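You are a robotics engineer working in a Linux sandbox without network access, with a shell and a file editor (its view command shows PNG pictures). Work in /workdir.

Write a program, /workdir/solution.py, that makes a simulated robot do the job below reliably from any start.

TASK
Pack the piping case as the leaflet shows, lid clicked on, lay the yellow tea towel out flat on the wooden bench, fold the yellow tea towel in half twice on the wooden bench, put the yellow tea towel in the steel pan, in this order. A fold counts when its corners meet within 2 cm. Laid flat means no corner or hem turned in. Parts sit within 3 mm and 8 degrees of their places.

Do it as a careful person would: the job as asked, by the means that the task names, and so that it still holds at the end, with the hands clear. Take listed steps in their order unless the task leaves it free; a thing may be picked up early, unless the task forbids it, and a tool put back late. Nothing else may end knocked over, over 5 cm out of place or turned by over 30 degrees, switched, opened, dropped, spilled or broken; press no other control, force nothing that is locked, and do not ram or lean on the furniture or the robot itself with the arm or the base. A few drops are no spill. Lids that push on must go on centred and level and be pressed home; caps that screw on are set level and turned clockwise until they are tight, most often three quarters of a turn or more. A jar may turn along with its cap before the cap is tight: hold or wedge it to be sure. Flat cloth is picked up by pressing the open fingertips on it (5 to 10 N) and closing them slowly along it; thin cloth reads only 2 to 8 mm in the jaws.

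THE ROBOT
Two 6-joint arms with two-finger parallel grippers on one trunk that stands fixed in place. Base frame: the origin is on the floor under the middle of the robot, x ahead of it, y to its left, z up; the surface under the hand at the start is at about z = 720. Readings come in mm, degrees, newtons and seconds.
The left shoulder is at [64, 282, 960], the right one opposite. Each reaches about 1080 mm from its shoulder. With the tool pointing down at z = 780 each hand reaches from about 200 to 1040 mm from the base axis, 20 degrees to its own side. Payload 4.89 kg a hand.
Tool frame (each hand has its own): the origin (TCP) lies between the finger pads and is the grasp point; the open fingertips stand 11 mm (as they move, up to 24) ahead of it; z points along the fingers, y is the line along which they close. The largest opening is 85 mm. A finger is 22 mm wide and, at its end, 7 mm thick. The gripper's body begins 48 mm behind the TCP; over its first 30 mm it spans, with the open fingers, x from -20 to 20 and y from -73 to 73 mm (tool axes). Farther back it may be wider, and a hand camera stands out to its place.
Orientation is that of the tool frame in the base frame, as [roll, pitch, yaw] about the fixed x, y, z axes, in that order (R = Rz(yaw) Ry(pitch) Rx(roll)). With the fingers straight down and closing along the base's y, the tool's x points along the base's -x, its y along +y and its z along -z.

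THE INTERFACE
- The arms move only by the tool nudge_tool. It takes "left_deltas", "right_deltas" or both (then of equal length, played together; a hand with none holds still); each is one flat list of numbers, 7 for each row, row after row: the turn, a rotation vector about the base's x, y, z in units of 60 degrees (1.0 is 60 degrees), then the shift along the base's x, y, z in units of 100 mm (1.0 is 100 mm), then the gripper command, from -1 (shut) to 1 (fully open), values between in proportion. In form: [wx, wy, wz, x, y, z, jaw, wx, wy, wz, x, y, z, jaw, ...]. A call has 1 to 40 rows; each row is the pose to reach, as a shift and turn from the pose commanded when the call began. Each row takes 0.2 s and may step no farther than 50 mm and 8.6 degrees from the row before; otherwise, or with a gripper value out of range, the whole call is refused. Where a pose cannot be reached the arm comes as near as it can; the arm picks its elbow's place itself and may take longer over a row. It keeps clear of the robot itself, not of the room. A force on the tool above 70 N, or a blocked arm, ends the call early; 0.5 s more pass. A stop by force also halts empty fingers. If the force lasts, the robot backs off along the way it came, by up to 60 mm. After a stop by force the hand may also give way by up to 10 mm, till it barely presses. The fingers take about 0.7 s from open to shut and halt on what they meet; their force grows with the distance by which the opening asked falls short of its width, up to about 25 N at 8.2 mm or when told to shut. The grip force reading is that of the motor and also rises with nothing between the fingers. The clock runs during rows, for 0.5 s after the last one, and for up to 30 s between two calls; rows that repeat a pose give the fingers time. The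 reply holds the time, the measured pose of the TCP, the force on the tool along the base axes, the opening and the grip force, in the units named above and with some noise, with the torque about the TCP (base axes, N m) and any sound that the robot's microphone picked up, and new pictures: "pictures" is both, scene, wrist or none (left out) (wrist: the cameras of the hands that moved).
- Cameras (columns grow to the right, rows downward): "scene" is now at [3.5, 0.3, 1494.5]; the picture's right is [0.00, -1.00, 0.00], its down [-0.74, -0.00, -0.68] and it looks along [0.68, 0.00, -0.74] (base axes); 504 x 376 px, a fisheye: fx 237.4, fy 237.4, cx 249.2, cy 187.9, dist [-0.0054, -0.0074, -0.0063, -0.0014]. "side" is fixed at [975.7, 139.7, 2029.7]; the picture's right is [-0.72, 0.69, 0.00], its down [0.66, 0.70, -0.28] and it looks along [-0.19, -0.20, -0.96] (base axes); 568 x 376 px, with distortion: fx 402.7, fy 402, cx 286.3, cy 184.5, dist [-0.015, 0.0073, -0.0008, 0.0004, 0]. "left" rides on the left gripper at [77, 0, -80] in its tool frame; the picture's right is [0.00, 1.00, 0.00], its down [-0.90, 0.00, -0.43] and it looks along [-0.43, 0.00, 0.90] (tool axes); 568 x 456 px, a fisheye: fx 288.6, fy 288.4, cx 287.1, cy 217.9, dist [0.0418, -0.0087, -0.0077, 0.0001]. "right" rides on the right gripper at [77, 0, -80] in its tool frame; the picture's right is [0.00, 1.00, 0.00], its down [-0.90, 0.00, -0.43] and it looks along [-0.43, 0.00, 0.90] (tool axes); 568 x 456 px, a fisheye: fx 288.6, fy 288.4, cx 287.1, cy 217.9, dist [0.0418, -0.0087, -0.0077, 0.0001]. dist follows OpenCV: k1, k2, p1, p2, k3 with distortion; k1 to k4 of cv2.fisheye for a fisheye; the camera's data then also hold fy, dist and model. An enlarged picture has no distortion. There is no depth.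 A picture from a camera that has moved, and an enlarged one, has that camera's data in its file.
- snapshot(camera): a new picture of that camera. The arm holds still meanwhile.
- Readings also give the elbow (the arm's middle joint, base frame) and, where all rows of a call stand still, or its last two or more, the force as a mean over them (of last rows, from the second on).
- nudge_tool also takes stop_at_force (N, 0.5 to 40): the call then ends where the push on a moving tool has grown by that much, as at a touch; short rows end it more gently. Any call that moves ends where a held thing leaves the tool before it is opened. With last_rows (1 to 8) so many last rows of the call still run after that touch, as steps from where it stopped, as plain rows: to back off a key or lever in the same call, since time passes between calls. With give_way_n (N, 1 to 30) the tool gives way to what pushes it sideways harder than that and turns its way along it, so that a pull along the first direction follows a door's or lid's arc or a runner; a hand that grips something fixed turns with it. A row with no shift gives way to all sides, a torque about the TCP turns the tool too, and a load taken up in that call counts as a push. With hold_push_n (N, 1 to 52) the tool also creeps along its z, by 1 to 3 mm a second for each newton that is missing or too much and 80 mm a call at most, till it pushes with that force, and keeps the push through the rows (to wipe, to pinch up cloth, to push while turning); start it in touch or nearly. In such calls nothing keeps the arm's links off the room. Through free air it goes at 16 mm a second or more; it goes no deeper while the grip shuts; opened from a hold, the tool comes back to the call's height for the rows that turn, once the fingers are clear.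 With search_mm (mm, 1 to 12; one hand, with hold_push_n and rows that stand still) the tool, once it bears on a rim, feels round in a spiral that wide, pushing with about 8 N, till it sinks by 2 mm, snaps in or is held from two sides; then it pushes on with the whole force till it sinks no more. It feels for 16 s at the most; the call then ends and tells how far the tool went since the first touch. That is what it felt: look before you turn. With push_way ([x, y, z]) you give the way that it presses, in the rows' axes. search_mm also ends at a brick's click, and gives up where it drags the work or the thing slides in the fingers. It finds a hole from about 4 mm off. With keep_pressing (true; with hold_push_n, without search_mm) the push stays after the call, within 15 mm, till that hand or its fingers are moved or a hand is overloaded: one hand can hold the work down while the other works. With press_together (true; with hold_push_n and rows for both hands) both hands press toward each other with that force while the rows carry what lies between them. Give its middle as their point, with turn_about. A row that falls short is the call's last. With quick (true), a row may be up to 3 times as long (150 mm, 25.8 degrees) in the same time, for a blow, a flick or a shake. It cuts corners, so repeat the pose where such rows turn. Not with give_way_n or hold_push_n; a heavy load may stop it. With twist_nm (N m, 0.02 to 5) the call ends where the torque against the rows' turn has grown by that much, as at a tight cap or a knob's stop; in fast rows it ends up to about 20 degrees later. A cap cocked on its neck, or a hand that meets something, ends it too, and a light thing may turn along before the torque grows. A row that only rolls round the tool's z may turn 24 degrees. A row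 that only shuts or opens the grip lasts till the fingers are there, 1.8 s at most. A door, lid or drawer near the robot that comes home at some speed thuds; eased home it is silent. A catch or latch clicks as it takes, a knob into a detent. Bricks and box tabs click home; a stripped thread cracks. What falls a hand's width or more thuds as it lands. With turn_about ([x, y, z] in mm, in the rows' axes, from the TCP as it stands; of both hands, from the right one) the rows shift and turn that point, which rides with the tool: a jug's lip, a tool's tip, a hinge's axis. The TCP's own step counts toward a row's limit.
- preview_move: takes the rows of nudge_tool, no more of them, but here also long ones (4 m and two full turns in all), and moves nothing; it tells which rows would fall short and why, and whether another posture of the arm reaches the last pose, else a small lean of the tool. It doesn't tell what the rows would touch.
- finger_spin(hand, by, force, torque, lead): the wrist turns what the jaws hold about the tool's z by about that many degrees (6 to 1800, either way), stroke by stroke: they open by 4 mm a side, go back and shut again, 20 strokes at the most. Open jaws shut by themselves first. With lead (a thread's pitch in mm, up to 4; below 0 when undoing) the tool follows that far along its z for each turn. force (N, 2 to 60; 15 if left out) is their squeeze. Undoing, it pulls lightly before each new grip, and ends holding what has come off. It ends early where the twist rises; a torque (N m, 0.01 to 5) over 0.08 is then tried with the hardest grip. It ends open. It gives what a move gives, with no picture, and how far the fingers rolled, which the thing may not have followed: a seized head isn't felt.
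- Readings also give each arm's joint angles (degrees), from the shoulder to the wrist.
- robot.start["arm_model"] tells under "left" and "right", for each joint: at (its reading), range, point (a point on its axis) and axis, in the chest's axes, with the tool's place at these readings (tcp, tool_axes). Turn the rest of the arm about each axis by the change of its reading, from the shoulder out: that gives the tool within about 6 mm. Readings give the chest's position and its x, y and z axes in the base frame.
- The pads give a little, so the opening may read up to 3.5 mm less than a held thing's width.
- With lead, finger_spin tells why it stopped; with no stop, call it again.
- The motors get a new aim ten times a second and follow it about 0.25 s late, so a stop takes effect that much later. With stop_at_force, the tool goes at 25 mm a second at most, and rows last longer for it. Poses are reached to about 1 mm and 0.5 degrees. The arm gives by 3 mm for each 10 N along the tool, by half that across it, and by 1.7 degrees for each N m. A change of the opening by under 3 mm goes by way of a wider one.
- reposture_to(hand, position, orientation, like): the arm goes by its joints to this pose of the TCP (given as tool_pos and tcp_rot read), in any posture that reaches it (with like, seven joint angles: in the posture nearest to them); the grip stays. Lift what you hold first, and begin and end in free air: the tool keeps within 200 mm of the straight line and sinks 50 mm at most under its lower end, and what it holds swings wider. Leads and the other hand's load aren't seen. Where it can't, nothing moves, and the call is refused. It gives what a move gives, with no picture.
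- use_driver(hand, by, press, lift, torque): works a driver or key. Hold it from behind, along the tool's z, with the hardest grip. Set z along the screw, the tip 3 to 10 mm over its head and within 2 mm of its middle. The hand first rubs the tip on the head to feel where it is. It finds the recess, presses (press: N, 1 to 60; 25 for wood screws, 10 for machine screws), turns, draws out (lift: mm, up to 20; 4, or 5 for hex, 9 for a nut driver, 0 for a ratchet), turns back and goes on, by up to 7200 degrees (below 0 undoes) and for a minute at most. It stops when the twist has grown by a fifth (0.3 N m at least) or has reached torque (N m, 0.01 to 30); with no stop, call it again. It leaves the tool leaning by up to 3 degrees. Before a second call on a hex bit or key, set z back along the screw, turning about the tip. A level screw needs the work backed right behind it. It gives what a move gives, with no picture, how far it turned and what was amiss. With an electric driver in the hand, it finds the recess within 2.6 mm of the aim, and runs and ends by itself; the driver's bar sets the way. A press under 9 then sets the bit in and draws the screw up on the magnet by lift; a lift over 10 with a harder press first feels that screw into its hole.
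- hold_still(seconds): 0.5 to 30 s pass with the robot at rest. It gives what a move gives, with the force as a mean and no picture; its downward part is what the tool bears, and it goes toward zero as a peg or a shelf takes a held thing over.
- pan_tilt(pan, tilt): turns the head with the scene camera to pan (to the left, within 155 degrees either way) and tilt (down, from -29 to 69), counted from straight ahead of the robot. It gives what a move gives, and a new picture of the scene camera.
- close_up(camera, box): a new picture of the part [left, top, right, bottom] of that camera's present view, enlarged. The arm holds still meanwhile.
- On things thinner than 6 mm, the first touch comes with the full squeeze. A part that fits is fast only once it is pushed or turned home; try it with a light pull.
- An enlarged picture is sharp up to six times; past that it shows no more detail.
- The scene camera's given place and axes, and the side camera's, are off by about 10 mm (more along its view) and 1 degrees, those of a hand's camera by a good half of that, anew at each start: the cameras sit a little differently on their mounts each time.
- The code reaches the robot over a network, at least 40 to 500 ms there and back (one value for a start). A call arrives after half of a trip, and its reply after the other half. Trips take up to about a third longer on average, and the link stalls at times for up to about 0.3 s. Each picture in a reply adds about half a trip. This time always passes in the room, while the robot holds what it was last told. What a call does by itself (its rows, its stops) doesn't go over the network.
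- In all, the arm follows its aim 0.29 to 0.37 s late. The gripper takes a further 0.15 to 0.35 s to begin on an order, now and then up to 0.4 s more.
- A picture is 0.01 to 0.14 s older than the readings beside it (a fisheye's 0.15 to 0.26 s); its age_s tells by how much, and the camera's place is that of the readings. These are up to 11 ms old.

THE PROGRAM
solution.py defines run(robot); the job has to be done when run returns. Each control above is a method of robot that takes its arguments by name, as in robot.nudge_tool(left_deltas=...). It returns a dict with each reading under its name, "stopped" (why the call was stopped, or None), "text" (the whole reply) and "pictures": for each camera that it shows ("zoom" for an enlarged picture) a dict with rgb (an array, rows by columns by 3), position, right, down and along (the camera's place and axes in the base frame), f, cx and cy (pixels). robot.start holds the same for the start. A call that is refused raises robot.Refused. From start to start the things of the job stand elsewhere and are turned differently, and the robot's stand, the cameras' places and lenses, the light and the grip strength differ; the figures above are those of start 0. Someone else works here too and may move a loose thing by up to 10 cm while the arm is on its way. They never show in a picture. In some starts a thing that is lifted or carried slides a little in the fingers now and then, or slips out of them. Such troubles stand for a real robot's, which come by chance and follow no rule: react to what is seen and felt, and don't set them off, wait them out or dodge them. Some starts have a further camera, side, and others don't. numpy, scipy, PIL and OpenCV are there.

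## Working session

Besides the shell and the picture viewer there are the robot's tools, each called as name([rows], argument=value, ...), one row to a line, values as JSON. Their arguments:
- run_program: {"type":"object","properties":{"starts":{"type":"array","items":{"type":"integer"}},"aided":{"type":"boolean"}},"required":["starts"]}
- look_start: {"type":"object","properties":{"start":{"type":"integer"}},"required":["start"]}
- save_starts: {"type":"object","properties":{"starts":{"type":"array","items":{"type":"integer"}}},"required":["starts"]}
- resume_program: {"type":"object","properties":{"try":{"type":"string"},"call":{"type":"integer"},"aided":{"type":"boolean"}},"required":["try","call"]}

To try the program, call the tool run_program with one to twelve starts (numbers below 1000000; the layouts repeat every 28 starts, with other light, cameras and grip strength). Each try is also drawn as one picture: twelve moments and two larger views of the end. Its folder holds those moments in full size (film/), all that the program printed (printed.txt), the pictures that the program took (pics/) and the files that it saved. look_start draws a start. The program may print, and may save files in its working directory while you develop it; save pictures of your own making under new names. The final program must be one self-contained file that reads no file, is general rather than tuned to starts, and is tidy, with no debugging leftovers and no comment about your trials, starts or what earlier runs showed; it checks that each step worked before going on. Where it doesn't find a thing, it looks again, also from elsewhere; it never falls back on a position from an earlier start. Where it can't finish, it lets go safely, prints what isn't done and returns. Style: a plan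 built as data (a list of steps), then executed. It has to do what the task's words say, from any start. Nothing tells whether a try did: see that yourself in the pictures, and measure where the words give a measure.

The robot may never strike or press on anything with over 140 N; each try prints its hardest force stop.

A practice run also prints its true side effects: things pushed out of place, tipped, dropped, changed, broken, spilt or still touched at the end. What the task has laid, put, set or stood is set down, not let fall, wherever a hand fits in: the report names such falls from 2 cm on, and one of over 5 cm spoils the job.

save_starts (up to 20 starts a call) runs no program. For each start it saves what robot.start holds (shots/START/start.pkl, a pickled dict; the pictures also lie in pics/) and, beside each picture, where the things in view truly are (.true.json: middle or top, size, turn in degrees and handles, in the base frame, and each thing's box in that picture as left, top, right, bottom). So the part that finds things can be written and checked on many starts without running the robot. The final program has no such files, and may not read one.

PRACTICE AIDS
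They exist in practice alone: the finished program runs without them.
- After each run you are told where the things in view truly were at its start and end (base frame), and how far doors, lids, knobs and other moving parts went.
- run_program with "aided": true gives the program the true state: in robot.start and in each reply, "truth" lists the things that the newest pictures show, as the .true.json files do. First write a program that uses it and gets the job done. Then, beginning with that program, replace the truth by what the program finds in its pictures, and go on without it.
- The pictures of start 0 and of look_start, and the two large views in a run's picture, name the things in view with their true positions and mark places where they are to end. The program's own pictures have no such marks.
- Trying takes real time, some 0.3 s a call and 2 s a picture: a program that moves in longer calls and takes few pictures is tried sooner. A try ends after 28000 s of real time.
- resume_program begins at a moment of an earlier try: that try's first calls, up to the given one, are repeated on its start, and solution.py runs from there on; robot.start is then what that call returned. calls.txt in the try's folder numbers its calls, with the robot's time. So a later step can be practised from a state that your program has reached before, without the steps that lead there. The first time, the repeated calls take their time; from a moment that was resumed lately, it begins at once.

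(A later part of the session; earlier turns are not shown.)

```bash
cd /workdir && cat src/g_survey.py
```

```text
# ---------------------------------------------------------------- finding the things of the job

BENCH = (695.0, 1200.0, 1.0)
LEAFLET = (193.0, 420.0, 265.0)
LEAFLET_LEAN = 27.0
PAN = (215.0, 275.0, 40.0)
BOARD = (220.0, 240.0, 8.0)
CASE = (200.0, 112.0, 13.0)
LID = (194.0, 106.0, 57.0)
KNOB = (54.0, 15.0, 26.0)
DISC_RADIUS = 16.9
PEG_PLACES = np.array([(38.0 * (k - 2), 24.0, 0.0) for k in range(5)] + [(38.0 * (k - 1.5), -24.0, 0.0) for k in range(4)])
PEGS = [f"peg {k}" for k in range(len(PEG_PLACES))]

# Hue, and brightness beside that of the wood.
COLOURS = {"brown": (19, 0.45), "pink": (340, 1.0), "purple": (278, 0.55), "blue": (225, 0.65), "teal": (177, 0.6),
           "green": (122, 0.55), "yellow": (48, 1.0), "orange": (25, 1.0), "red": (3, 0.8)}
WARM = ("brown", "yellow", "orange", "red")


def vivid(view):
    """Where a picture is more strongly coloured than the wood, the floor and the cloth are."""
    warm = float(np.clip(view.wood_saturation + 0.13, 0.58, 0.74))
    needed = np.interp(view.hue, [0, 8, 14, 42, 48, 58, 74, 290, 320, 340, 360],
                       [0.45, warm - 0.08, warm, warm, 0.74, 0.74, 0.3, 0.26, 0.15, 0.19, 0.45])
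    return ramp(view.saturation - needed, -0.05, 0.07) * ramp(view.saturation * view.brightness, 0.06, 0.12)


def typical_hue(hues):
    rough = bearing(np.mean([heading(hue) for hue in hues], 0))
    return (rough + np.median(wrap(hues - rough))) % 360


def colour_at(views, points):
    """The hue and the brightness that these points have in the views that see them."""
    hues, brightness = [], []
    for view in views:
        pixels = view.project(points[view.sees(points)])
        if len(pixels):
            hues += list(view.sample(view.hue, pixels, nearest=True))
            brightness += list(view.sample(view.brightness, pixels))
    return (typical_hue(np.array(hues)), float(np.median(brightness))) if hues else None


def colour_mismatch(colour, shade):
    hue, brightness = shade
    return (wrap(colour[0] - hue) / (12 if abs(wrap(hue - 20)) < 45 else 22)) ** 2 + (math.log(colour[1] / brightness) / 0.5) ** 2


def piping_tip(pose, nose=5.3):
    return Cone(pose, 12.0, 16.0, 43.0, nose)


def resting_tip(xy, yaw, tilt, ground, nose=5.3):
    """A tip that touches the ground, with its middle over xy and its nose tilted from upright toward `yaw`."""
    axes = turn(UP, yaw) @ turn([0, 1, 0], tilt)
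    tip = piping_tip(Pose(at_height(xy, 0) - axes[:, 2] * 21.5, axes), nose)
    return piping_tip(tip.pose.shifted(UP * (ground - tip.corners()[:, 2].min())), nose)


class Scene:
    """What stands on the bench. All that is found goes into the rig's record of things to keep clear of."""

    def __init__(self, rig):
        self.rig, self.things, self.floor = rig, rig.things, rig.floor
        self.bench = None
        self.pegs = {}
        self.shades = {hand: COLOURS for hand in HANDS}
        self.packed = []
        self.is_closed = False

    def area(self, scale):
        return Sheet.around(self.bench.pose.p, (BENCH[0] + 160, BENCH[1] + 160), scale, self.bench.yaw)

    def on_bench(self, margin):
        return lambda points: self.bench.plan_distance(points) < -margin

    def support(self, xy):
        """The name of what a small thing at this place lies on."""
        under = [name for name in ("case", "board") if name in self.things and self.things[name].plan_distance(xy) < 4]
        return under[0] if under else "bench"

    def ground(self, xy):
        return self.floor if self.support(xy) == "bench" else self.things[self.support(xy)].top

    def taken(self):
        """The part of the bench's level that is no free bench, the towel aside."""
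        sheet = self.area(4.0)
        points = sheet.points() + UP * 4
        taken = self.bench.plan_distance(points) > 0
        for name, thing in self.things.items():
            if name != "towel":
                taken |= np.minimum(thing.plan_distance(points), thing.distance(points)) < (45 if name in self.loose_colours() else 1)
        return Region(sheet, taken)

    def loose_colours(self):
        return [name for name in COLOURS if name not in self.packed]

    def without(self, views, *names, margin=4.0):
        solids = [self.things[name].corners(margin) for name in names if name in self.things]
        return [view.without(solids) for view in views]

    def find_box(self, views, measures, size, base, least, near=None):
        """A box of this size whose top shows high in one of the measures; None if none scores at least so much."""
        def top(values):
            return [Box.standing(values, values[2], size, base).outline(base + height)]

        length, width, height = size
        layers = [(base + height, patch(length - 8, width - 8), border(length + 8, width + 8, 22))]
        area = self.area(4.0) if near is None else Sheet.around(near, (length + width + 200,) * 2, 4.0)
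        place, score, measure = max(((*match_stencil(views, area, measure, layers, math.hypot(length, width) / 2 + 40, range(0, 180, 4),
                                                     self.on_bench(min(length, width) / 4)), measure) for measure in measures),
                                    key=lambda match: match[1])
        log('  box',size,round(score,2),measure.__name__)
        if score < least:
            return None
        place = fit_outline(views, top, place, np.array([15.0, 15.0, 4.0]), (14, 8, 5), 9.0, measure).values
        return Box.standing(place, place[2], size, base)

    # ---- the furniture

    def find_bench(self, views):
        depth, length, _ = BENCH
        layers = [(self.floor, border(depth - 160, length - 160, 75), border(depth + 10, length + 10, 75))]
        area = Sheet.around((700, 0, self.floor), (2200, 3000), 14.0)
        place, score = match_stencil(views, area, wood, layers, 800, range(0, 180, 3))
        if score < 0.35:
            return False
        place[2] = wrap(place[2] + (180 if heading(place[2])[:2] @ place[:2] < 0 else 0))
        self.bench = Box.standing(place, place[2], BENCH, self.floor - 1)
        return True

    def refine_bench(self, views):
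        def solid(values):
            return [Box.standing(values, values[2], BENCH, self.floor - 1).outline(self.floor)]

        fit = fit_outline(views, solid, [*self.bench.pose.p[:2], self.bench.yaw], np.array([30.0, 30.0, 3.0]),
                          (50, 25, 12, 7), 25.0, wood)
        self.bench = Box.standing(fit.values, fit.values[2], BENCH, self.floor - 1)
        for name, side in (("furniture on the left", 1), ("furniture on the right", -1)):
            middle = self.bench.pose.to_base([0, side * (BENCH[1] / 2 + 405), 0])
            self.things[name] = Box.standing(middle, self.bench.yaw, (BENCH[0] + 160, 800, 50), self.floor)

    def find_leaflet(self, views):
        depth, width, height = LEAFLET
        slope = math.tan(math.radians(LEAFLET_LEAN))
        layers = [(self.floor, patch(30, width, (17, 0)), patch(30, width, (-17, 0)))]
        for rise in (30, 90, 160):
            strip, wider = patch(30, width, (slope * rise, 0)), patch(30, width + 100, (slope * rise, 0))
            layers.append((self.floor + rise, strip, lambda x, y, a=strip, b=wider: b(x, y) & ~a(x, y)))

        def front(values):
            corners = [(slope * rise, side * width / 2, rise) for side in (-1, 1) for rise in (0, height)]
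            return [Pose(at_height(values, self.floor), turn(UP, values[2])).to_base(corners)]

        views = self.without(views, "pan", "case")
        place, score = match_stencil(views, self.area(5.0), paper, layers, 300, self.bench.yaw + np.arange(-45, 46, 3),
                                     lambda points: self.on_bench(60)(points) & (self.bench.pose.to_local(points)[..., 0] > 0))
        if score < 0.3:
            return False
        place = fit_outline(views, front, place, np.array([20.0, 20.0, 8.0]), (35, 20, 10), 15.0, paper).values
        foot = Pose(at_height(place, self.floor), turn(UP, place[2]))
        face = foot.r @ turn([0, 1, 0], LEAFLET_LEAN)
        slant = height / math.cos(math.radians(LEAFLET_LEAN))
        self.things["leaflet"] = Box(Pose(foot.p + face @ [10, 0, slant / 2], face), np.array([20.0, width + 6, slant]))
        self.things["leaflet's back"] = Box.standing(foot.to_base([depth - 35, 0, 0]), place[2], (70, width, height), self.floor)
        return True

    # ---- the case

    @property
    def case(self):
        box = self.things["case"]
        return Pose(at_height(box.pose.p, box.top), box.pose.r)

    def set_case(self, place):
        self.things["case"] = Box.standing(place, place[2], CASE, self.floor)
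        for name, peg in zip(PEGS, PEG_PLACES):
            self.things[name] = Cone(Pose(self.case.to_base(peg), self.case.r), 10.0, 4.0, 19.0, 5.0)
        for colour in self.packed:
            self.things[colour] = piping_tip(self.seat(colour))

    def seat(self, colour):
        return self.things[PEGS[self.pegs[colour]]].pose

    def find_case(self, views):
        def discs(x, y, radius=14):
            return np.min([np.hypot(x - peg[0], y - peg[1]) for peg in PEG_PLACES], 0) < radius

        layers = [(self.floor + CASE[2], lambda x, y: patch(*CASE[:2])(x, y) & ~discs(x, y, 19), discs)]
        place, score = match_stencil(views, self.area(3.0), colourless, layers, 118,
                                     range(0, 360, 4), self.on_bench(20))
        if score > 0.4:
            self.set_case(place)
        return score > 0.4

    def fit_case(self, views, calibrate=(), reaches=(6, 3)):
        """Measures the case by its coloured discs, and with it how the cameras to calibrate sit on their mounts."""
        def discs(values):
            for view in views:
                if view.camera in calibrate:
                    view.remount(values[3:].reshape(-1, 6)[calibrate.index(view.camera)])
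            top = Pose(at_height(values, self.floor + CASE[2]), turn(UP, values[2]))
            return [top.to_base(peg + circle(DISC_RADIUS)) for peg in PEG_PLACES]

        guess = np.concatenate([[*self.case.p[:2], self.things["case"].yaw], *(self.rig.mounts[hand] for hand in calibrate)])
        spread = np.array([12.0, 12.0, 3.0] + [5.0, 5.0, 6.0, 0.5, 0.5, 0.5] * len(calibrate))
        rough = fit_outline(views, discs, guess, spread, reaches, 6.0, lambda view: -colourless(view))
        return fit_outline(views, discs, rough.values, spread, (3, 1.5), 3.5, tolerance=0.6)

    def check_case(self, view, update=True):
        """Measures the case anew in a close picture; False if it is not there any more."""
        fit = self.fit_case(self.without([view], *PEGS, *self.packed, margin=0.8))
        log('  casefit',np.round(fit.values-[*self.case.p[:2],self.things["case"].yaw],1),round(fit.agreement,2),round(fit.coverage,2))
        if update and fit.agreement > 0.6 and fit.coverage > 0.12:
            self.set_case(fit.values)
        return fit.agreement > 0.55

    def name_pegs(self, views):
        colours = [colour_at(views, self.case.to_base(peg + circle(13.0))) for peg in PEG_PLACES]
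        if None in colours:
            return False
        names = list(COLOURS)
        rows, columns = linear_sum_assignment([[colour_mismatch(colour, COLOURS[name]) for name in names] for colour in colours])
        self.pegs = {names[column]: int(row) for row, column in zip(rows, columns)}
        for hand in HANDS:
            own = [view for view in views if view.camera == hand]
            self.shades[hand] = {name: colour_at(own, self.seat(name).p + circle(13.0)) or COLOURS[name] for name in names}
        return True

    def tinted(self, view, colour):
        """Where a picture shows this colour, in shade or as bright as the same camera saw it on the case."""
        off = np.minimum(*(abs(wrap(view.hue - shades[colour][0])) for shades in (COLOURS, self.shades[view.camera])))
        return (vivid(view) * ramp(off, *((16, 9) if colour in WARM else (36, 24)))).astype(np.float32)

    def mismatches(self, views, tip):
        """How badly the tip's colour in these pictures fits that of each loose tip; None if they do not show it."""
        points = tip.pose.to_base(np.vstack([circle(radius, z) for radius, z in ((9.5, 7), (9.5, 14), (7, 21), (5, 29))]))
        hues, glare, brightness = [], [], []
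        for view in views:
            pixels = view.project(points[view.sees(points)])
            pixels = pixels[view.sample(vivid(view).astype(np.float32), pixels) > 0.3] if len(pixels) else pixels
            if len(pixels) > 10:
                hues += list(view.sample(view.hue, pixels, nearest=True))
                glare += list(view.sample(view.rgb, pixels, nearest=True).max(1))
                brightness += list(view.sample(view.brightness, pixels))
        if not hues:
            return None
        seen = typical_hue(np.array(hues)[np.array(glare) <= max(np.percentile(glare, 15), 240)]), np.median(brightness)
        return {name: colour_mismatch(seen, COLOURS[name]) for name in self.loose_colours()}

    # ---- the other things

    def find_pan(self, views, least=0.55, near=None):
        pan = self.find_box(self.without(views, "leaflet", "case"), (pale, white), PAN, self.floor, least, near)
        if pan:
            self.things["pan"] = Tray(pan.pose, pan.size)
        return pan is not None

    def set_lid(self, pose):
        """`pose` is that of the middle of the lid's top face."""
        self.things["lid"] = Box(pose.advanced(-LID[2] / 2), np.array(LID))
        self.things["knob"] = Box(pose.advanced(KNOB[2] / 2), np.array(KNOB))

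    def find_lid(self, views):
        lid = self.find_box(self.without(views, "leaflet", "case", "pan"), (pale, white), LID, self.floor + BOARD[2], 0.45)
        if lid:
            self.set_lid(lid.pose.advanced(LID[2] / 2))
        return lid is not None

    def find_board(self, views):
        board = self.find_box(self.without(views, "leaflet", "lid", "pan"), (dark_grey,), BOARD, self.floor, 0.35)
        if board:
            self.things["board"] = board
        return board is not None

    def follow_closed_case(self, views):
        """Notices if the closed case has been moved, as far as these pictures show it."""
        lid, views = self.things["lid"], self.without(views, "leaflet", "pan")
        found = self.find_box(views, (pale, white), LID, lid.top - LID[2], 0.62, lid.pose.p)
        if found and dist(found.pose.p, lid.pose.p) > 20 and all(
                any(view.sees(box.outline(lid.top)).all() for view in views) for box in (lid, found)):
            log('CASE MOVED',found.pose.p-lid.pose.p)
            self.set_lid(found.pose.advanced(LID[2] / 2))
            self.things["case"] = Box.standing(found.pose.p, found.yaw, CASE, self.floor)

    def find_towel(self, views):
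        sheet = self.area(2.0)
        sheet.frame.p[2] = self.floor + 2
        cloth = Cloth.find(self.without(views, "leaflet", "case", "lid"), sheet)
        if cloth:
            self.things["towel"] = cloth
        return cloth

    # ---- the tips

    def measure_tip(self, views, colour, near, search, known=None):
        """The tip of this colour within `search` mm of a place, and how well it fits the pictures (1 at best).

        From aslant a tip that stands looks much like one that lies, so how it was `known` to be counts too.
        """
        ground, matches = self.ground(near), []
        sheet = Sheet.around(at_height(near, ground + 14), (2 * search + 110,) * 2, 1.25)
        flats = [view.flatten(sheet, self.tinted(view, colour)) for view in views]
        for yaw, tilt in [(0, 0)] + [(yaw, 103) for yaw in range(0, 360, 20)]:
            corners, score = resting_tip(near, yaw, tilt, ground).corners(), 0.0
            for view, (values, seen) in zip(views, flats):
                inside = np.zeros((89, 89), np.uint8)
                outline = (view.cast(corners, ground + 14) - sheet.frame.p)[:, :2] / sheet.scale + 44
                cv2.fillConvexPoly(inside, cv2.convexHull(np.round(outline).astype(np.int32)), 1)
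                around = cv2.dilate(inside, np.ones((9, 9))) - inside
                kernel = (inside / inside.sum() - around / around.sum()).astype(np.float32)
                score = score + cv2.filter2D(((values - 0.3) * seen).astype(np.float32), -1, kernel) / len(views)
            score = np.where(np.linalg.norm(sheet.points() - sheet.frame.p, axis=-1) < search, score, -1)
            row, column = np.unravel_index(np.argmax(score), score.shape)
            matches.append((score[row, column], sheet.to_base([column, row])[:2], yaw, tilt))
        fits = [(0.0, 0.0, None)]
        for score, xy, yaw, tilt in [matches[0], max(matches[1:], key=lambda match: match[0])]:
            if score < 0.15:
                continue
            ground = self.ground(xy)
            fit = fit_outline(views, lambda v: [resting_tip(v, v[2], v[3], ground, v[4]).corners()], [*xy, yaw, tilt, 5.3],
                              np.array([5.0, 5.0, 25.0, 4.0 if tilt else 0.01, 0.5]), (4, 2.5, 1.5), 2.5, tolerance=0.7)
            tip, quality = resting_tip(fit.values, *fit.values[2:4], ground, fit.values[4]), (score + fit.agreement) / 2
            unchanged = known is not None and dist(known.middle, tip.middle) < 18 and known.axis @ tip.axis > 0.8
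            fits.append((quality + 0.15 * unchanged, quality, tip))
        _, quality, tip = max(fits, key=lambda fit: fit[0])
        return tip, quality

    def find_tips(self, views):
        """Finds the tips that are not packed yet."""
        views = self.without(self.without(views, "leaflet", "lid", *self.packed), "case", *PEGS, margin=-1.0)
        names, sheet, found = self.loose_colours(), self.area(3.0), []
        sheet.frame.p[2] += 18
        for name in names:
            values = merged(views, sheet, lambda view: self.tinted(view, name))[0] * self.on_bench(-15)(sheet.points())
            blobs = cv2.GaussianBlur(values, (0, 0), 2.2) - cv2.GaussianBlur(values, (0, 0), 7)
            peaks = np.argwhere((blobs == cv2.dilate(blobs, np.ones((11, 11)))) & (blobs > 0.1))
            for row, column in sorted(peaks, key=lambda peak: -blobs[tuple(peak)])[:4]:
                place = sheet.to_base([column, row])
                best = sorted((view for view in views if view.sees(place + circle(14.0)).mean() > 0.6),
                              key=lambda view: dist(view.pose.p, place) / unit(view.pose.p - place)[2] ** 3)[:2]
                tip, quality = self.measure_tip(best, name, place, 16.0) if best else (None, 0)
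                mismatches = quality > 0.4 and self.mismatches(best, tip)
                if mismatches:
                    in_the_cloth = name in WARM and self.things["towel"].plan_distance(place) < -15
                    found.append((quality - 0.35 * in_the_cloth, tip, mismatches))
        found.sort(key=lambda item: -item[0])
        found = [item for k, item in enumerate(found) if all(dist(item[1].middle, better[1].middle) > 17 for better in found[:k])]
        costs = np.array([[min(mismatches[name] + 10 * (1 - quality), 9) for name in names]
                          for quality, _, mismatches in found]).reshape(len(found), len(names))
        for name in names:
            self.things.pop(name, None)
        for row, column in zip(*linear_sum_assignment(costs)):
            if costs[row, column] < 9:
                self.things[names[column]] = found[row][1]

    # ---- looking round

    def overview(self, places=((-150, -390), (90, -390), (90, 0), (-150, 0), (-150, 370), (90, 370)), distance=430.0, swing=0.0):
        """Pictures from high over these places of the bench, given from its middle to the back and to the left."""
        views = [self.rig.look_at(self.bench.pose.to_base([back, left, 0]), distance, yaw=self.bench.yaw + swing, aim=8.0)
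                 for back, left in places]
        return [view for view in views if view]

    def keep_above(self, height):
        self.things["unexplored"] = Box.standing(self.bench.pose.p, self.bench.yaw, (*BENCH[:2], height), self.floor)

    def locate_bench(self):
        rig = self.rig
        views = [rig.view_of(camera, rig.robot.start["pictures"][camera]) for camera in ("scene",) + HANDS]
        rig.move({hand: [Pose(at_height(rig.pose(hand).p, rig.resting_pose(hand).p[2]), rig.pose(hand).r)] for hand in HANDS})
        for pan in (0, -45, 45, None):
            if self.find_bench(views):
                return
            if pan is not None:
                rig.reading = rig.robot.pan_tilt(pan=pan, tilt=48)
                views.append(rig.look("scene"))
        raise Failed("the wooden bench is not in sight")

    def calibrate(self):
        """Measures the case from several sides, which also shows how the hands' cameras sit on their mounts."""
        views = []
        for hand in sorted(HANDS, key=self.rig.is_parked):
            outward = bearing(self.case.p - self.rig.arms[hand].base)
            for swing, distance, slant, aim in ((-65, 240, 0, 4), (0, 300, 20, 20), (65, 240, 0, 12)):
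                views.append(self.rig.look_at(self.case.p, distance, (hand,), outward + swing, slant, aim))
        views = [view for view in views if view]
        hands = tuple(hand for hand in HANDS if any(view.camera == hand for view in views))
        if not views:
            return False
        self.find_case(views)
        fit = self.fit_case(views, hands, (17, 12, 8, 5))
        if fit.agreement < 0.6:
            return False
        self.set_case(fit.values[:3])
        self.rig.mounts.update(zip(hands, fit.values[3:].reshape(-1, 6)))
        return self.name_pegs(views)

    def survey(self):
        self.locate_bench()
        views = []
        for swing in (0, 50, -50):
            self.keep_above(LEAFLET[2] + 15)
            views += self.overview(swing=swing)
            self.refine_bench(views)
            if self.find_case(views) and self.find_pan(views) and self.find_leaflet(views):
                self.keep_above(LID[2] + KNOB[2] + 15)
                if self.pegs or self.calibrate():
                    for view in views:
                        view.remount(self.rig.mounts[view.camera])
                    self.refine_bench(views)
                    if self.find_pan(views) and self.find_leaflet(views) and self.find_lid(views) and self.find_towel(views):
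                        self.find_board(views)
                        self.find_tips(views)
                        del self.things["unexplored"]
                        return
        raise Failed("the case, its lid, the leaflet, the towel and the pan were not all found")

    def look_again(self, swing=0.0, closely=False):
        """Looks over the whole bench for the loose things, and if asked from close by round the lid."""
        self.keep_above(LID[2] + KNOB[2] + 15)
        views = self.overview(swing=swing)
        if closely:
            back, left, _ = self.bench.pose.to_local(self.things["lid"].pose.p)
            views += self.overview([(back + b, left + a) for a in (-170, 0, 170) for b in (-250, -60)], 270.0, -swing)
        del self.things["unexplored"]
        self.find_pan(views)
        self.find_lid(views)
        self.find_towel(views)
        if self.find_case(views):
            for _ in range(2):
                view = self.rig.look_at(self.case.p, 220.0)
                if view:
                    self.set_case(self.fit_case(self.without([view], *PEGS, *self.packed), reaches=(12, 8, 4)).values)
        self.find_tips(views)
```

```bash
cd /workdir && cat src/i_plan.py
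```

```text
# ---------------------------------------------------------------- planning how the hands lead the cloth

HOVER = 85.0
RELEASE_OPENING = 46.0
HELD_WIDTH = 0.8
ONE_LAYER, TWO_LAYERS, FOUR_LAYERS = (1.5, 3.4), (2.85, FULL_OPENING), (3.0, FULL_OPENING)
LEANS = rotation(np.outer(np.arange(-40.0, 41.0, 10.0), [0, 1, 0]))
SKEWED_LEANS = np.vstack([turn(UP, skew) @ LEANS for skew in (0, -20, 20, -40, 40)])
TILTS = rotation([np.zeros(3)] + [heading(360 * k / count) * tilt for tilt, count in ((12, 8), (24, 12), (36, 12), (48, 12), (60, 12))
                                  for k in range(count)])


class Unreachable(Blocked):
    """No plan was found, and nothing has moved."""


@dataclass
class Aim:
    """Where a hand's fingertips are to be. The ridge of cloth between them runs along `yaw`, out to the cloth's edge,
    and the hand leans about it by the angle `lean`.

    In a pinch with an `anchor`, the finger on that side stays where it is, on the cloth, and the other comes from beside the cloth.
    A pinch presses with `force`, and has the layers that it is meant to take if its `thickness` is in this range.
    """

    point: np.ndarray
    yaw: float
    opening: float = 0.0
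    pinching: bool = False
    anchor: np.ndarray = None
    thickness: tuple = (ONE_LAYER[0], FULL_OPENING)
    lean: float = 0.0
    force: float = 7.0
    may_skew: bool = False

    @staticmethod
    def of(tool, flip):
        """The aim that a shut hand meets in this pose."""
        upright = Rotation.align_vectors([-UP], [tool.r[:, 2]])[0].as_matrix() @ tool.r
        return Aim(tool.advanced(finger_reach(0)).p, bearing(-upright[:, 0]) - flip)

    def tools(self, flip):
        """The tool poses that will do, as arrays, and a cost for each; `flip` tells on which side the camera is."""
        wished = turn(heading(self.yaw), self.lean) @ level_frame(self.point, self.yaw + flip).r * [-1, 1, -1]
        r = wished @ (SKEWED_LEANS if self.may_skew else LEANS if self.pinching else TILTS)
        off_lean, tilt = np.degrees([np.arcsin(abs(r[:, :, 2] @ wished[:, 1])), np.arccos(np.clip(r[:, :, 2] @ wished[:, 2], -1, 1))])
        first_touch = r[:, :, 0] * np.clip(-4 * r[:, 2:, 0], -1, 1) * [8, 8, 0] * self.pinching
        lift = 11 * abs(r[:, 2, 0]) + (self.opening / 2 + 7) * abs(r[:, 2, 1])
        p = self.point - first_touch + UP * lift[:, None] - r[:, :, 2] * finger_reach(self.opening)
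        if self.lean:
            return p, r, 0.12 * tilt + off_lean * (1.2 if self.opening else 0.3)
        skew = np.degrees(np.arccos(np.clip(r[:, :, 1] @ wished[:, 1], -1, 1)))
        return p, r, (tilt * (0.5 + tilt / 40) + 2 * off_lean if self.opening else 0.12 * tilt) + 3.5 * skew * self.may_skew


@dataclass
class Hang:
    """How cloth hangs from the hands. For each hand: how far to the left of the middle it is, and which way its
    ridge points, both as seen along the way in which the cloth is laid. If it is loose, it is drawn taut first."""

    holds: dict
    drop: float
    loose: bool = False

    @staticmethod
    def pairs(span, ridge, drop, loose=False):
        """The two ways in which the hands can share a pair of holds."""
        return [Hang({"left": (side * span / 2, side * ridge), "right": (-side * span / 2, -side * ridge)}, drop, loose)
                for side in (1, -1)]

    @property
    def span(self):
        return sum(abs(left) for left, _ in self.holds.values())

    @property
    def sides(self):
        return {hand: np.sign(left) for hand, (left, _) in self.holds.items()}

    def spanning(self, span):
        return Hang({hand: (np.sign(left) * span / 2, ridge) for hand, (left, ridge) in self.holds.items()}, self.drop)

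    def station(self, frame, opening=0.0, pinching=False, lean=0.0):
        return {hand: Aim(frame.to_base([0, left, 0]), bearing(frame.r[:, 0]) + ridge, opening, pinching, lean=lean * np.sign(ridge))
                for hand, (left, ridge) in self.holds.items()}

    def lifting(self, start, middle, goal):
        """Stations from the aims at the start, by way of a point over the cloth's middle, to the frame in which it hangs."""
        hands = sorted(start, key=lambda hand: self.holds[hand][0])
        across = start[hands[-1]].point - start[hands[0]].point
        first = bearing(across) - 90 if len(hands) == 2 else start[hands[0]].yaw - self.holds[hands[0]][1]
        swing = wrap(bearing(goal.r[:, 0]) - first)
        carried = self.spanning(min(np.linalg.norm(across), self.span) - 10 * self.loose)
        clear = min(min(aim.point[2] for aim in start.values()) + 50, middle[2])
        stations = [{hand: Aim(at_height(aim.point, max(aim.point[2], clear)), aim.yaw) for hand, aim in start.items()}]
        for share in np.linspace(0, 1, int(max(abs(swing) / 28, dist(middle, goal.p) / 170)) + 2):
            holds = {hand: (left, ridge + (1 - share) * wrap(start[hand].yaw - first - ridge))
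                     for hand, (left, ridge) in carried.holds.items()}
            stations.append(Hang(holds, self.drop).station(level_frame(middle + (goal.p - middle) * share, first + swing * share)))
        return stations


@dataclass
class Lay:
    """A way to lay hanging cloth down: its lower end comes to rest at the frame's origin, and the hands go along x.

    The cloth comes down `run_in` mm short of the origin, which may be beyond the bench's edge, and is drawn along from
    its first touch, lest its end be turned under. So much of it as is `heaped` is let straight down first. The hands end
    at `height`, and go no more than `farthest`. Hands that `lean` ahead spare the layers of a fold the bend that shifts them. A hem that leads is set down
    backwards, with the fingers pointing ahead, so that it does not come to lie under the cloth.
    """

    frame: Pose
    cost: float
    run_in: float
    height: float
    over_edge: bool = False
    heaped: float = 0.0
    hem_leads: bool = False
    lean: float = 0.0
    farthest: float = np.inf

    @property
    def opening(self):
        """How far the fingers open at the end."""
        return 22.0 if self.lean else RELEASE_OPENING

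    def at(self, ahead, left=0.0, up=0.0, turned=0.0):
        return level_frame(self.frame.to_base([ahead, left, up]), bearing(self.frame.r[:, 0]) + turned)

    def path(self, drop):
        low, top, drop = self.height, drop * 1.06 + 16, drop - self.heaped
        end = drop - low * (0.35 + 0.65 * low / drop)
        if self.over_edge:
            meeting = (0.5 if self.hem_leads else 0.12) * drop
            down = [(-self.run_in, (drop + meeting) / 2), (-self.run_in, meeting), (0.45 * drop, 0.1 * drop + 25 * self.hem_leads)]
        else:
            down = [(-0.6 * self.run_in, drop), (0.12 * drop - 0.2 * self.run_in, 0.88 * drop), (0.45 * drop, 0.57 * drop),
                    (min(0.8 * drop, drop - low), 0.22 * drop)]
        down = [(ahead, max(up, low)) for ahead, up in [(-self.run_in, top)] + down]
        last = [(end - 0.06 * drop, low + 0.04 * drop), (end, low)]
        if self.hem_leads:
            last = [(end, low + 32), (end - 1, low + 10), (end - 3, low), (end - 3, low)]
        return [self.at(min(ahead, self.farthest), 0, up) for ahead, up in down + last]

    def stations(self, hang):
        *path, last = self.path(hang.drop)
        leans = [0.0] * (len(path) - 3) + [-40.0] * 3 if self.hem_leads else [0.0] + [self.lean] * (len(path) - 1)
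        return [*(hang.station(frame, lean=lean) for frame, lean in zip(path, leans)),
                hang.station(last, self.opening * (self.height < 40), lean=self.lean)]

    def leaving(self, hang):
        """The station to which leaning hands draw back from the cloth."""
        back = self.path(hang.drop)[-1].shifted(self.frame.r @ turn([0, 1, 0], self.lean) @ UP * 28)
        return [hang.station(back, self.opening, lean=self.lean)] if self.lean else []


@dataclass
class Scheme:
    """One way to take the cloth up and lay it down again. Of the `sequels`, which are stations, one has to be possible after it."""

    cost: float
    pinches: dict
    hang: Hang
    lay: Lay
    sequels: list
    at_corners: bool = False
    flips: dict = None
    lifting: dict = None
    laying: dict = None
    leaving: dict = None


class Planner:
    """Chooses how the hands tilt along their stations, so that both reach them and keep clear of all things and of each other."""

    IGNORED = ("bench", "towel")
    ROOM_GAP = 9.0

    def __init__(self, rig):
        self.rig = rig
        self.refused = {hand: [] for hand in HANDS}

    def reachable(self, hand, aim, flip):
        """Of an aim's tool poses, or of one fixed pose: those in reach, their costs and their joint angles."""
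        arm, fixed = self.rig.arms[hand], isinstance(aim, Pose)
        p, r, costs = (*stacked([aim]), np.zeros(1)) if fixed else aim.tools(flip)
        joints, fits, _ = arm.solve(p, r)
        if not fixed and aim.pinching:
            fits &= arm.solve(p + UP * HOVER, r)[1]
            for tool in self.refused[hand]:
                fits &= np.linalg.norm(p - tool.p, axis=1) + 80 * np.linalg.norm(r - tool.r, axis=(1, 2)) > 45
        spare = np.minimum(joints - arm.low, arm.high - joints)
        costs = costs + np.maximum([0, 0, 10, 0, 10, 45] - spare, 0) @ [0, 0, 1.5, 0, 0.5, 0.12]
        fits |= fixed
        return p[fits], r[fits], costs[fits], joints[fits]

    def estimate(self, stations):
        """A cost by reach alone, with each camera on the side of its own arm."""
        total = 0.0
        for hand, aim in (item for station in stations for item in station.items()):
            flip = 180 * (heading(aim.yaw) @ (aim.point - self.rig.arms[hand].base) < 0)
            total += self.reachable(hand, aim, flip)[2].min(initial=np.inf) if np.isfinite(total) else 0
        return total

    def choices(self, hand, station, flip):
        """The tool poses, costs, joint angles and spheres among which a hand can choose at a station."""
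        rig = self.rig
        aim = station.get(hand) or (rig.resting_pose(hand) if rig.is_empty(hand) else rig.pose(hand))
        p, r, costs, joints = self.reachable(hand, aim, flip)
        poses = [Pose(*pose) for pose in zip(p, r)]
        if poses and isinstance(aim, Aim):
            gaps = rig.clearance(hand, poses, aim.opening, ignore=self.IGNORED)
            costs = costs + np.where(gaps > self.ROOM_GAP, np.maximum(24 - gaps, 0), np.inf)
        keep = [k for k in np.argsort(costs)[:26] if np.isfinite(costs[k])]
        poses = [poses[k] for k in keep]
        return keep and (poses, costs[keep], joints[keep], body_spheres(rig.arms[hand], poses, getattr(aim, "opening", 0.0)))

    @staticmethod
    def gap_costs(first, second):
        (a, ra), (b, rb) = [(centres[:, radii > 15], radii[radii > 15]) for centres, radii in (first, second)]
        apart = cdist(a.reshape(-1, 3), b.reshape(-1, 3)).reshape(len(a), len(ra), len(b), len(rb))
        gaps = (apart - least_distances(ra, rb)[:, None]).min((1, 3))
        return np.where(gaps > 14, 0.5 * np.maximum(50 - gaps, 0), np.inf)

    def solve(self, layers, standing):
        """The least cost of a way through the stations' choices, and each hand's poses on it.
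        Hands that are `standing` at the first station already have no choice there."""
        links, total = [], None
        for before, layer in zip([None] + layers, layers):
            costs = layer[0][1][:, None] + layer[1][1] + (self.gap_costs(layer[0][3], layer[1][3]) if before or not standing else 0)
            if before:
                steps = []
                for (old, _, old_joints, _), (new, _, new_joints, _) in zip(before, layer):
                    old, new = stacked(old)[1], stacked(new)[1]
                    tilting, buckling = cdist(old[:, :, 2], new[:, :, 2]), abs(old[:, None, 2, 0] - new[:, 2, 0])
                    rolls = abs(old_joints[:, None, 5] - new_joints[:, 5]) < 130
                    steps.append(np.where(rolls, 10 * tilting + 30 * tilting ** 2 + 20 * buckling, np.inf))
                halfway = total[:, :, None] + steps[1]
                whole = halfway.min(1)[:, None] + steps[0][:, :, None]
                links.append((whole.argmin(0), halfway.argmin(1)))
                costs += whole.min(0)
            total = costs
            if not np.isfinite(total.min()):
                return np.inf, None
        picks = [np.unravel_index(np.argmin(total), total.shape)]
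        for left, right in links[::-1]:
            picks.insert(0, (left[picks[0]], right[left[picks[0]], picks[0][1]]))
        return total.min(), {hand: [layer[k][0][pick[k]] for layer, pick in zip(layers, picks)] for k, hand in enumerate(HANDS)}

    def is_clear(self, tracks, hands):
        """Whether these hands can also pass between their stations."""
        rig = self.rig
        legs = np.max([[dist(a.p, b.p) for a, b in zip(track, track[1:])] for track in tracks.values()], 0)
        paths = {hand: [a.toward(b, share) for a, b, leg in zip(track, track[1:], legs) for share in np.linspace(0, 1, 4 + int(leg / 25))[1:]]
                 for hand, track in tracks.items()}
        if not len(legs):
            return True
        return gap_between(*(body_spheres(rig.arms[hand], paths[hand], 0.0) for hand in HANDS)).min() > 10 and all(
            rig.arms[hand].follows(paths[hand]) and rig.clearance(hand, paths[hand], 0.0, ignore=self.IGNORED).min() > self.ROOM_GAP - 2
            for hand in hands)

    def edge_is_clear(self, stations):
        """Whether the taut edge of cloth between the hands passes over all that it could push away."""
        ends = np.array([[aim.point for aim in station.values()] for station in stations])
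        edge = np.linspace(*np.linspace(ends[:-1], ends[1:], 4).transpose(2, 0, 1, 3), 14) - UP * 25
        return all(Box.distance(self.rig.things[name], edge).min() > 0 for name in ("pan", "lid", "knob", "leaflet"))

    def best_way(self, stations, flips):
        """The least cost over the flips that are still free, with the hands' poses and their flips."""
        options = {hand: [] for hand in HANDS}
        for hand in HANDS:
            for flip in [flips.get(hand, 0)] if hand in flips or hand not in stations[0] else (0, 180):
                choices = list(itertools.takewhile(bool, (self.choices(hand, station, flip) for station in stations)))
                if len(choices) == len(stations):
                    options[hand].append((flip, choices))
        standing = all(isinstance(stations[0].get(hand), Pose) for hand in HANDS)
        ways = [(*self.solve(list(zip(left[1], right[1])), standing), dict(left=left[0], right=right[0]))
                for left, right in itertools.product(*options.values())]
        for cost, tracks, chosen in sorted(ways, key=lambda way: way[0]):
            if tracks and self.is_clear(tracks, stations[0]):
                return cost, {hand: tracks[hand] for hand in stations[0]}, {hand: chosen[hand] for hand in stations[0]}
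        return np.inf, None, None

    def pinching_order(self, pinches, tracks):
        """An order, the far pinch first if that will do, in which the hands can get to their pinches; None if there is none."""
        rig = self.rig
        for order in itertools.permutations(sorted(pinches, key=lambda hand: -np.linalg.norm(pinches[hand].point))):
            places = {hand: rig.resting_pose(hand) if rig.is_empty(hand) else rig.pose(hand) for hand in HANDS}
            for hand in order:
                if not rig.route(hand, tracks[hand][0].shifted(UP * HOVER), rig.pose(hand) if hand == order[0] else places[hand],
                                 places[other(hand)], opening=FULL_OPENING):
                    break
                places[hand] = tracks[hand][0]
            else:
                return order
        return None

    def work_out(self, scheme, middle, holding):
        """The scheme with its tracks; `holding` has the flip of each hand that holds the cloth already."""
        poses = {hand: self.rig.pose(hand) for hand in holding}
        start = {**{hand: Aim.of(poses[hand], flip) for hand, flip in holding.items()}, **scheme.pinches}
        after = min([self.best_way([sequel], {})[0] for sequel in scheme.sequels], default=0.0)
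        laying = scheme.lay.stations(scheme.hang)
        lifting = [{**poses, **scheme.pinches}] + scheme.hang.lifting(start, middle, scheme.lay.path(scheme.hang.drop)[0])
        cost, tracks, flips = self.best_way(lifting + laying + scheme.lay.leaving(scheme.hang), holding) if np.isfinite(after) else (np.inf, None, None)
        order = tracks and self.pinching_order(scheme.pinches, tracks)
        if order is None:
            return None
        marks = [0, len(lifting), len(lifting) + len(laying), None]
        lifting, laying, leaving = [{hand: track[first:last] for hand, track in tracks.items()} for first, last in zip(marks, marks[1:])]
        return replace(scheme, cost=scheme.cost + scheme.lay.cost + cost + after, flips=flips, lifting=lifting, laying=laying,
                       leaving=leaving, pinches={hand: scheme.pinches[hand] for hand in order})

    def rank(self, schemes):
        """Those of the schemes that may be in reach, the most promising first."""
        costs = []
        for scheme in schemes:
            stations = scheme.lay.stations(scheme.hang)
            costs.append(scheme.cost + scheme.lay.cost + self.estimate([scheme.pinches, *(stations[k] for k in (-1, 0, 2, -2))]))
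            if len(scheme.hang.holds) == 2 and np.isfinite(costs[-1]) and not self.edge_is_clear(stations):
                costs[-1] = np.inf
            if np.isfinite(costs[-1]):
                costs[-1] += min([self.estimate([sequel]) for sequel in scheme.sequels], default=0.0)
        return [schemes[k] for k in np.argsort(costs) if np.isfinite(costs[k])]

    def choose(self, schemes, middle, holding):
        """The best of these schemes that the arms can follow; None if there is none."""
        ranked, found, t0 = self.rank(schemes), [], time.time()
        for tried, k in enumerate(np.unique(np.geomspace(1, len(ranked), 130).astype(int)) if ranked else []):
            found += filter(None, [self.work_out(ranked[k - 1], middle, holding)])
            if len(found) * (tried + 1) >= 25:
                break
        log('  plan',len(schemes),len(ranked),ranked and tried,[round(s.cost) for s in found],round(time.time()-t0))
        return min(found, key=lambda scheme: scheme.cost, default=None)
```

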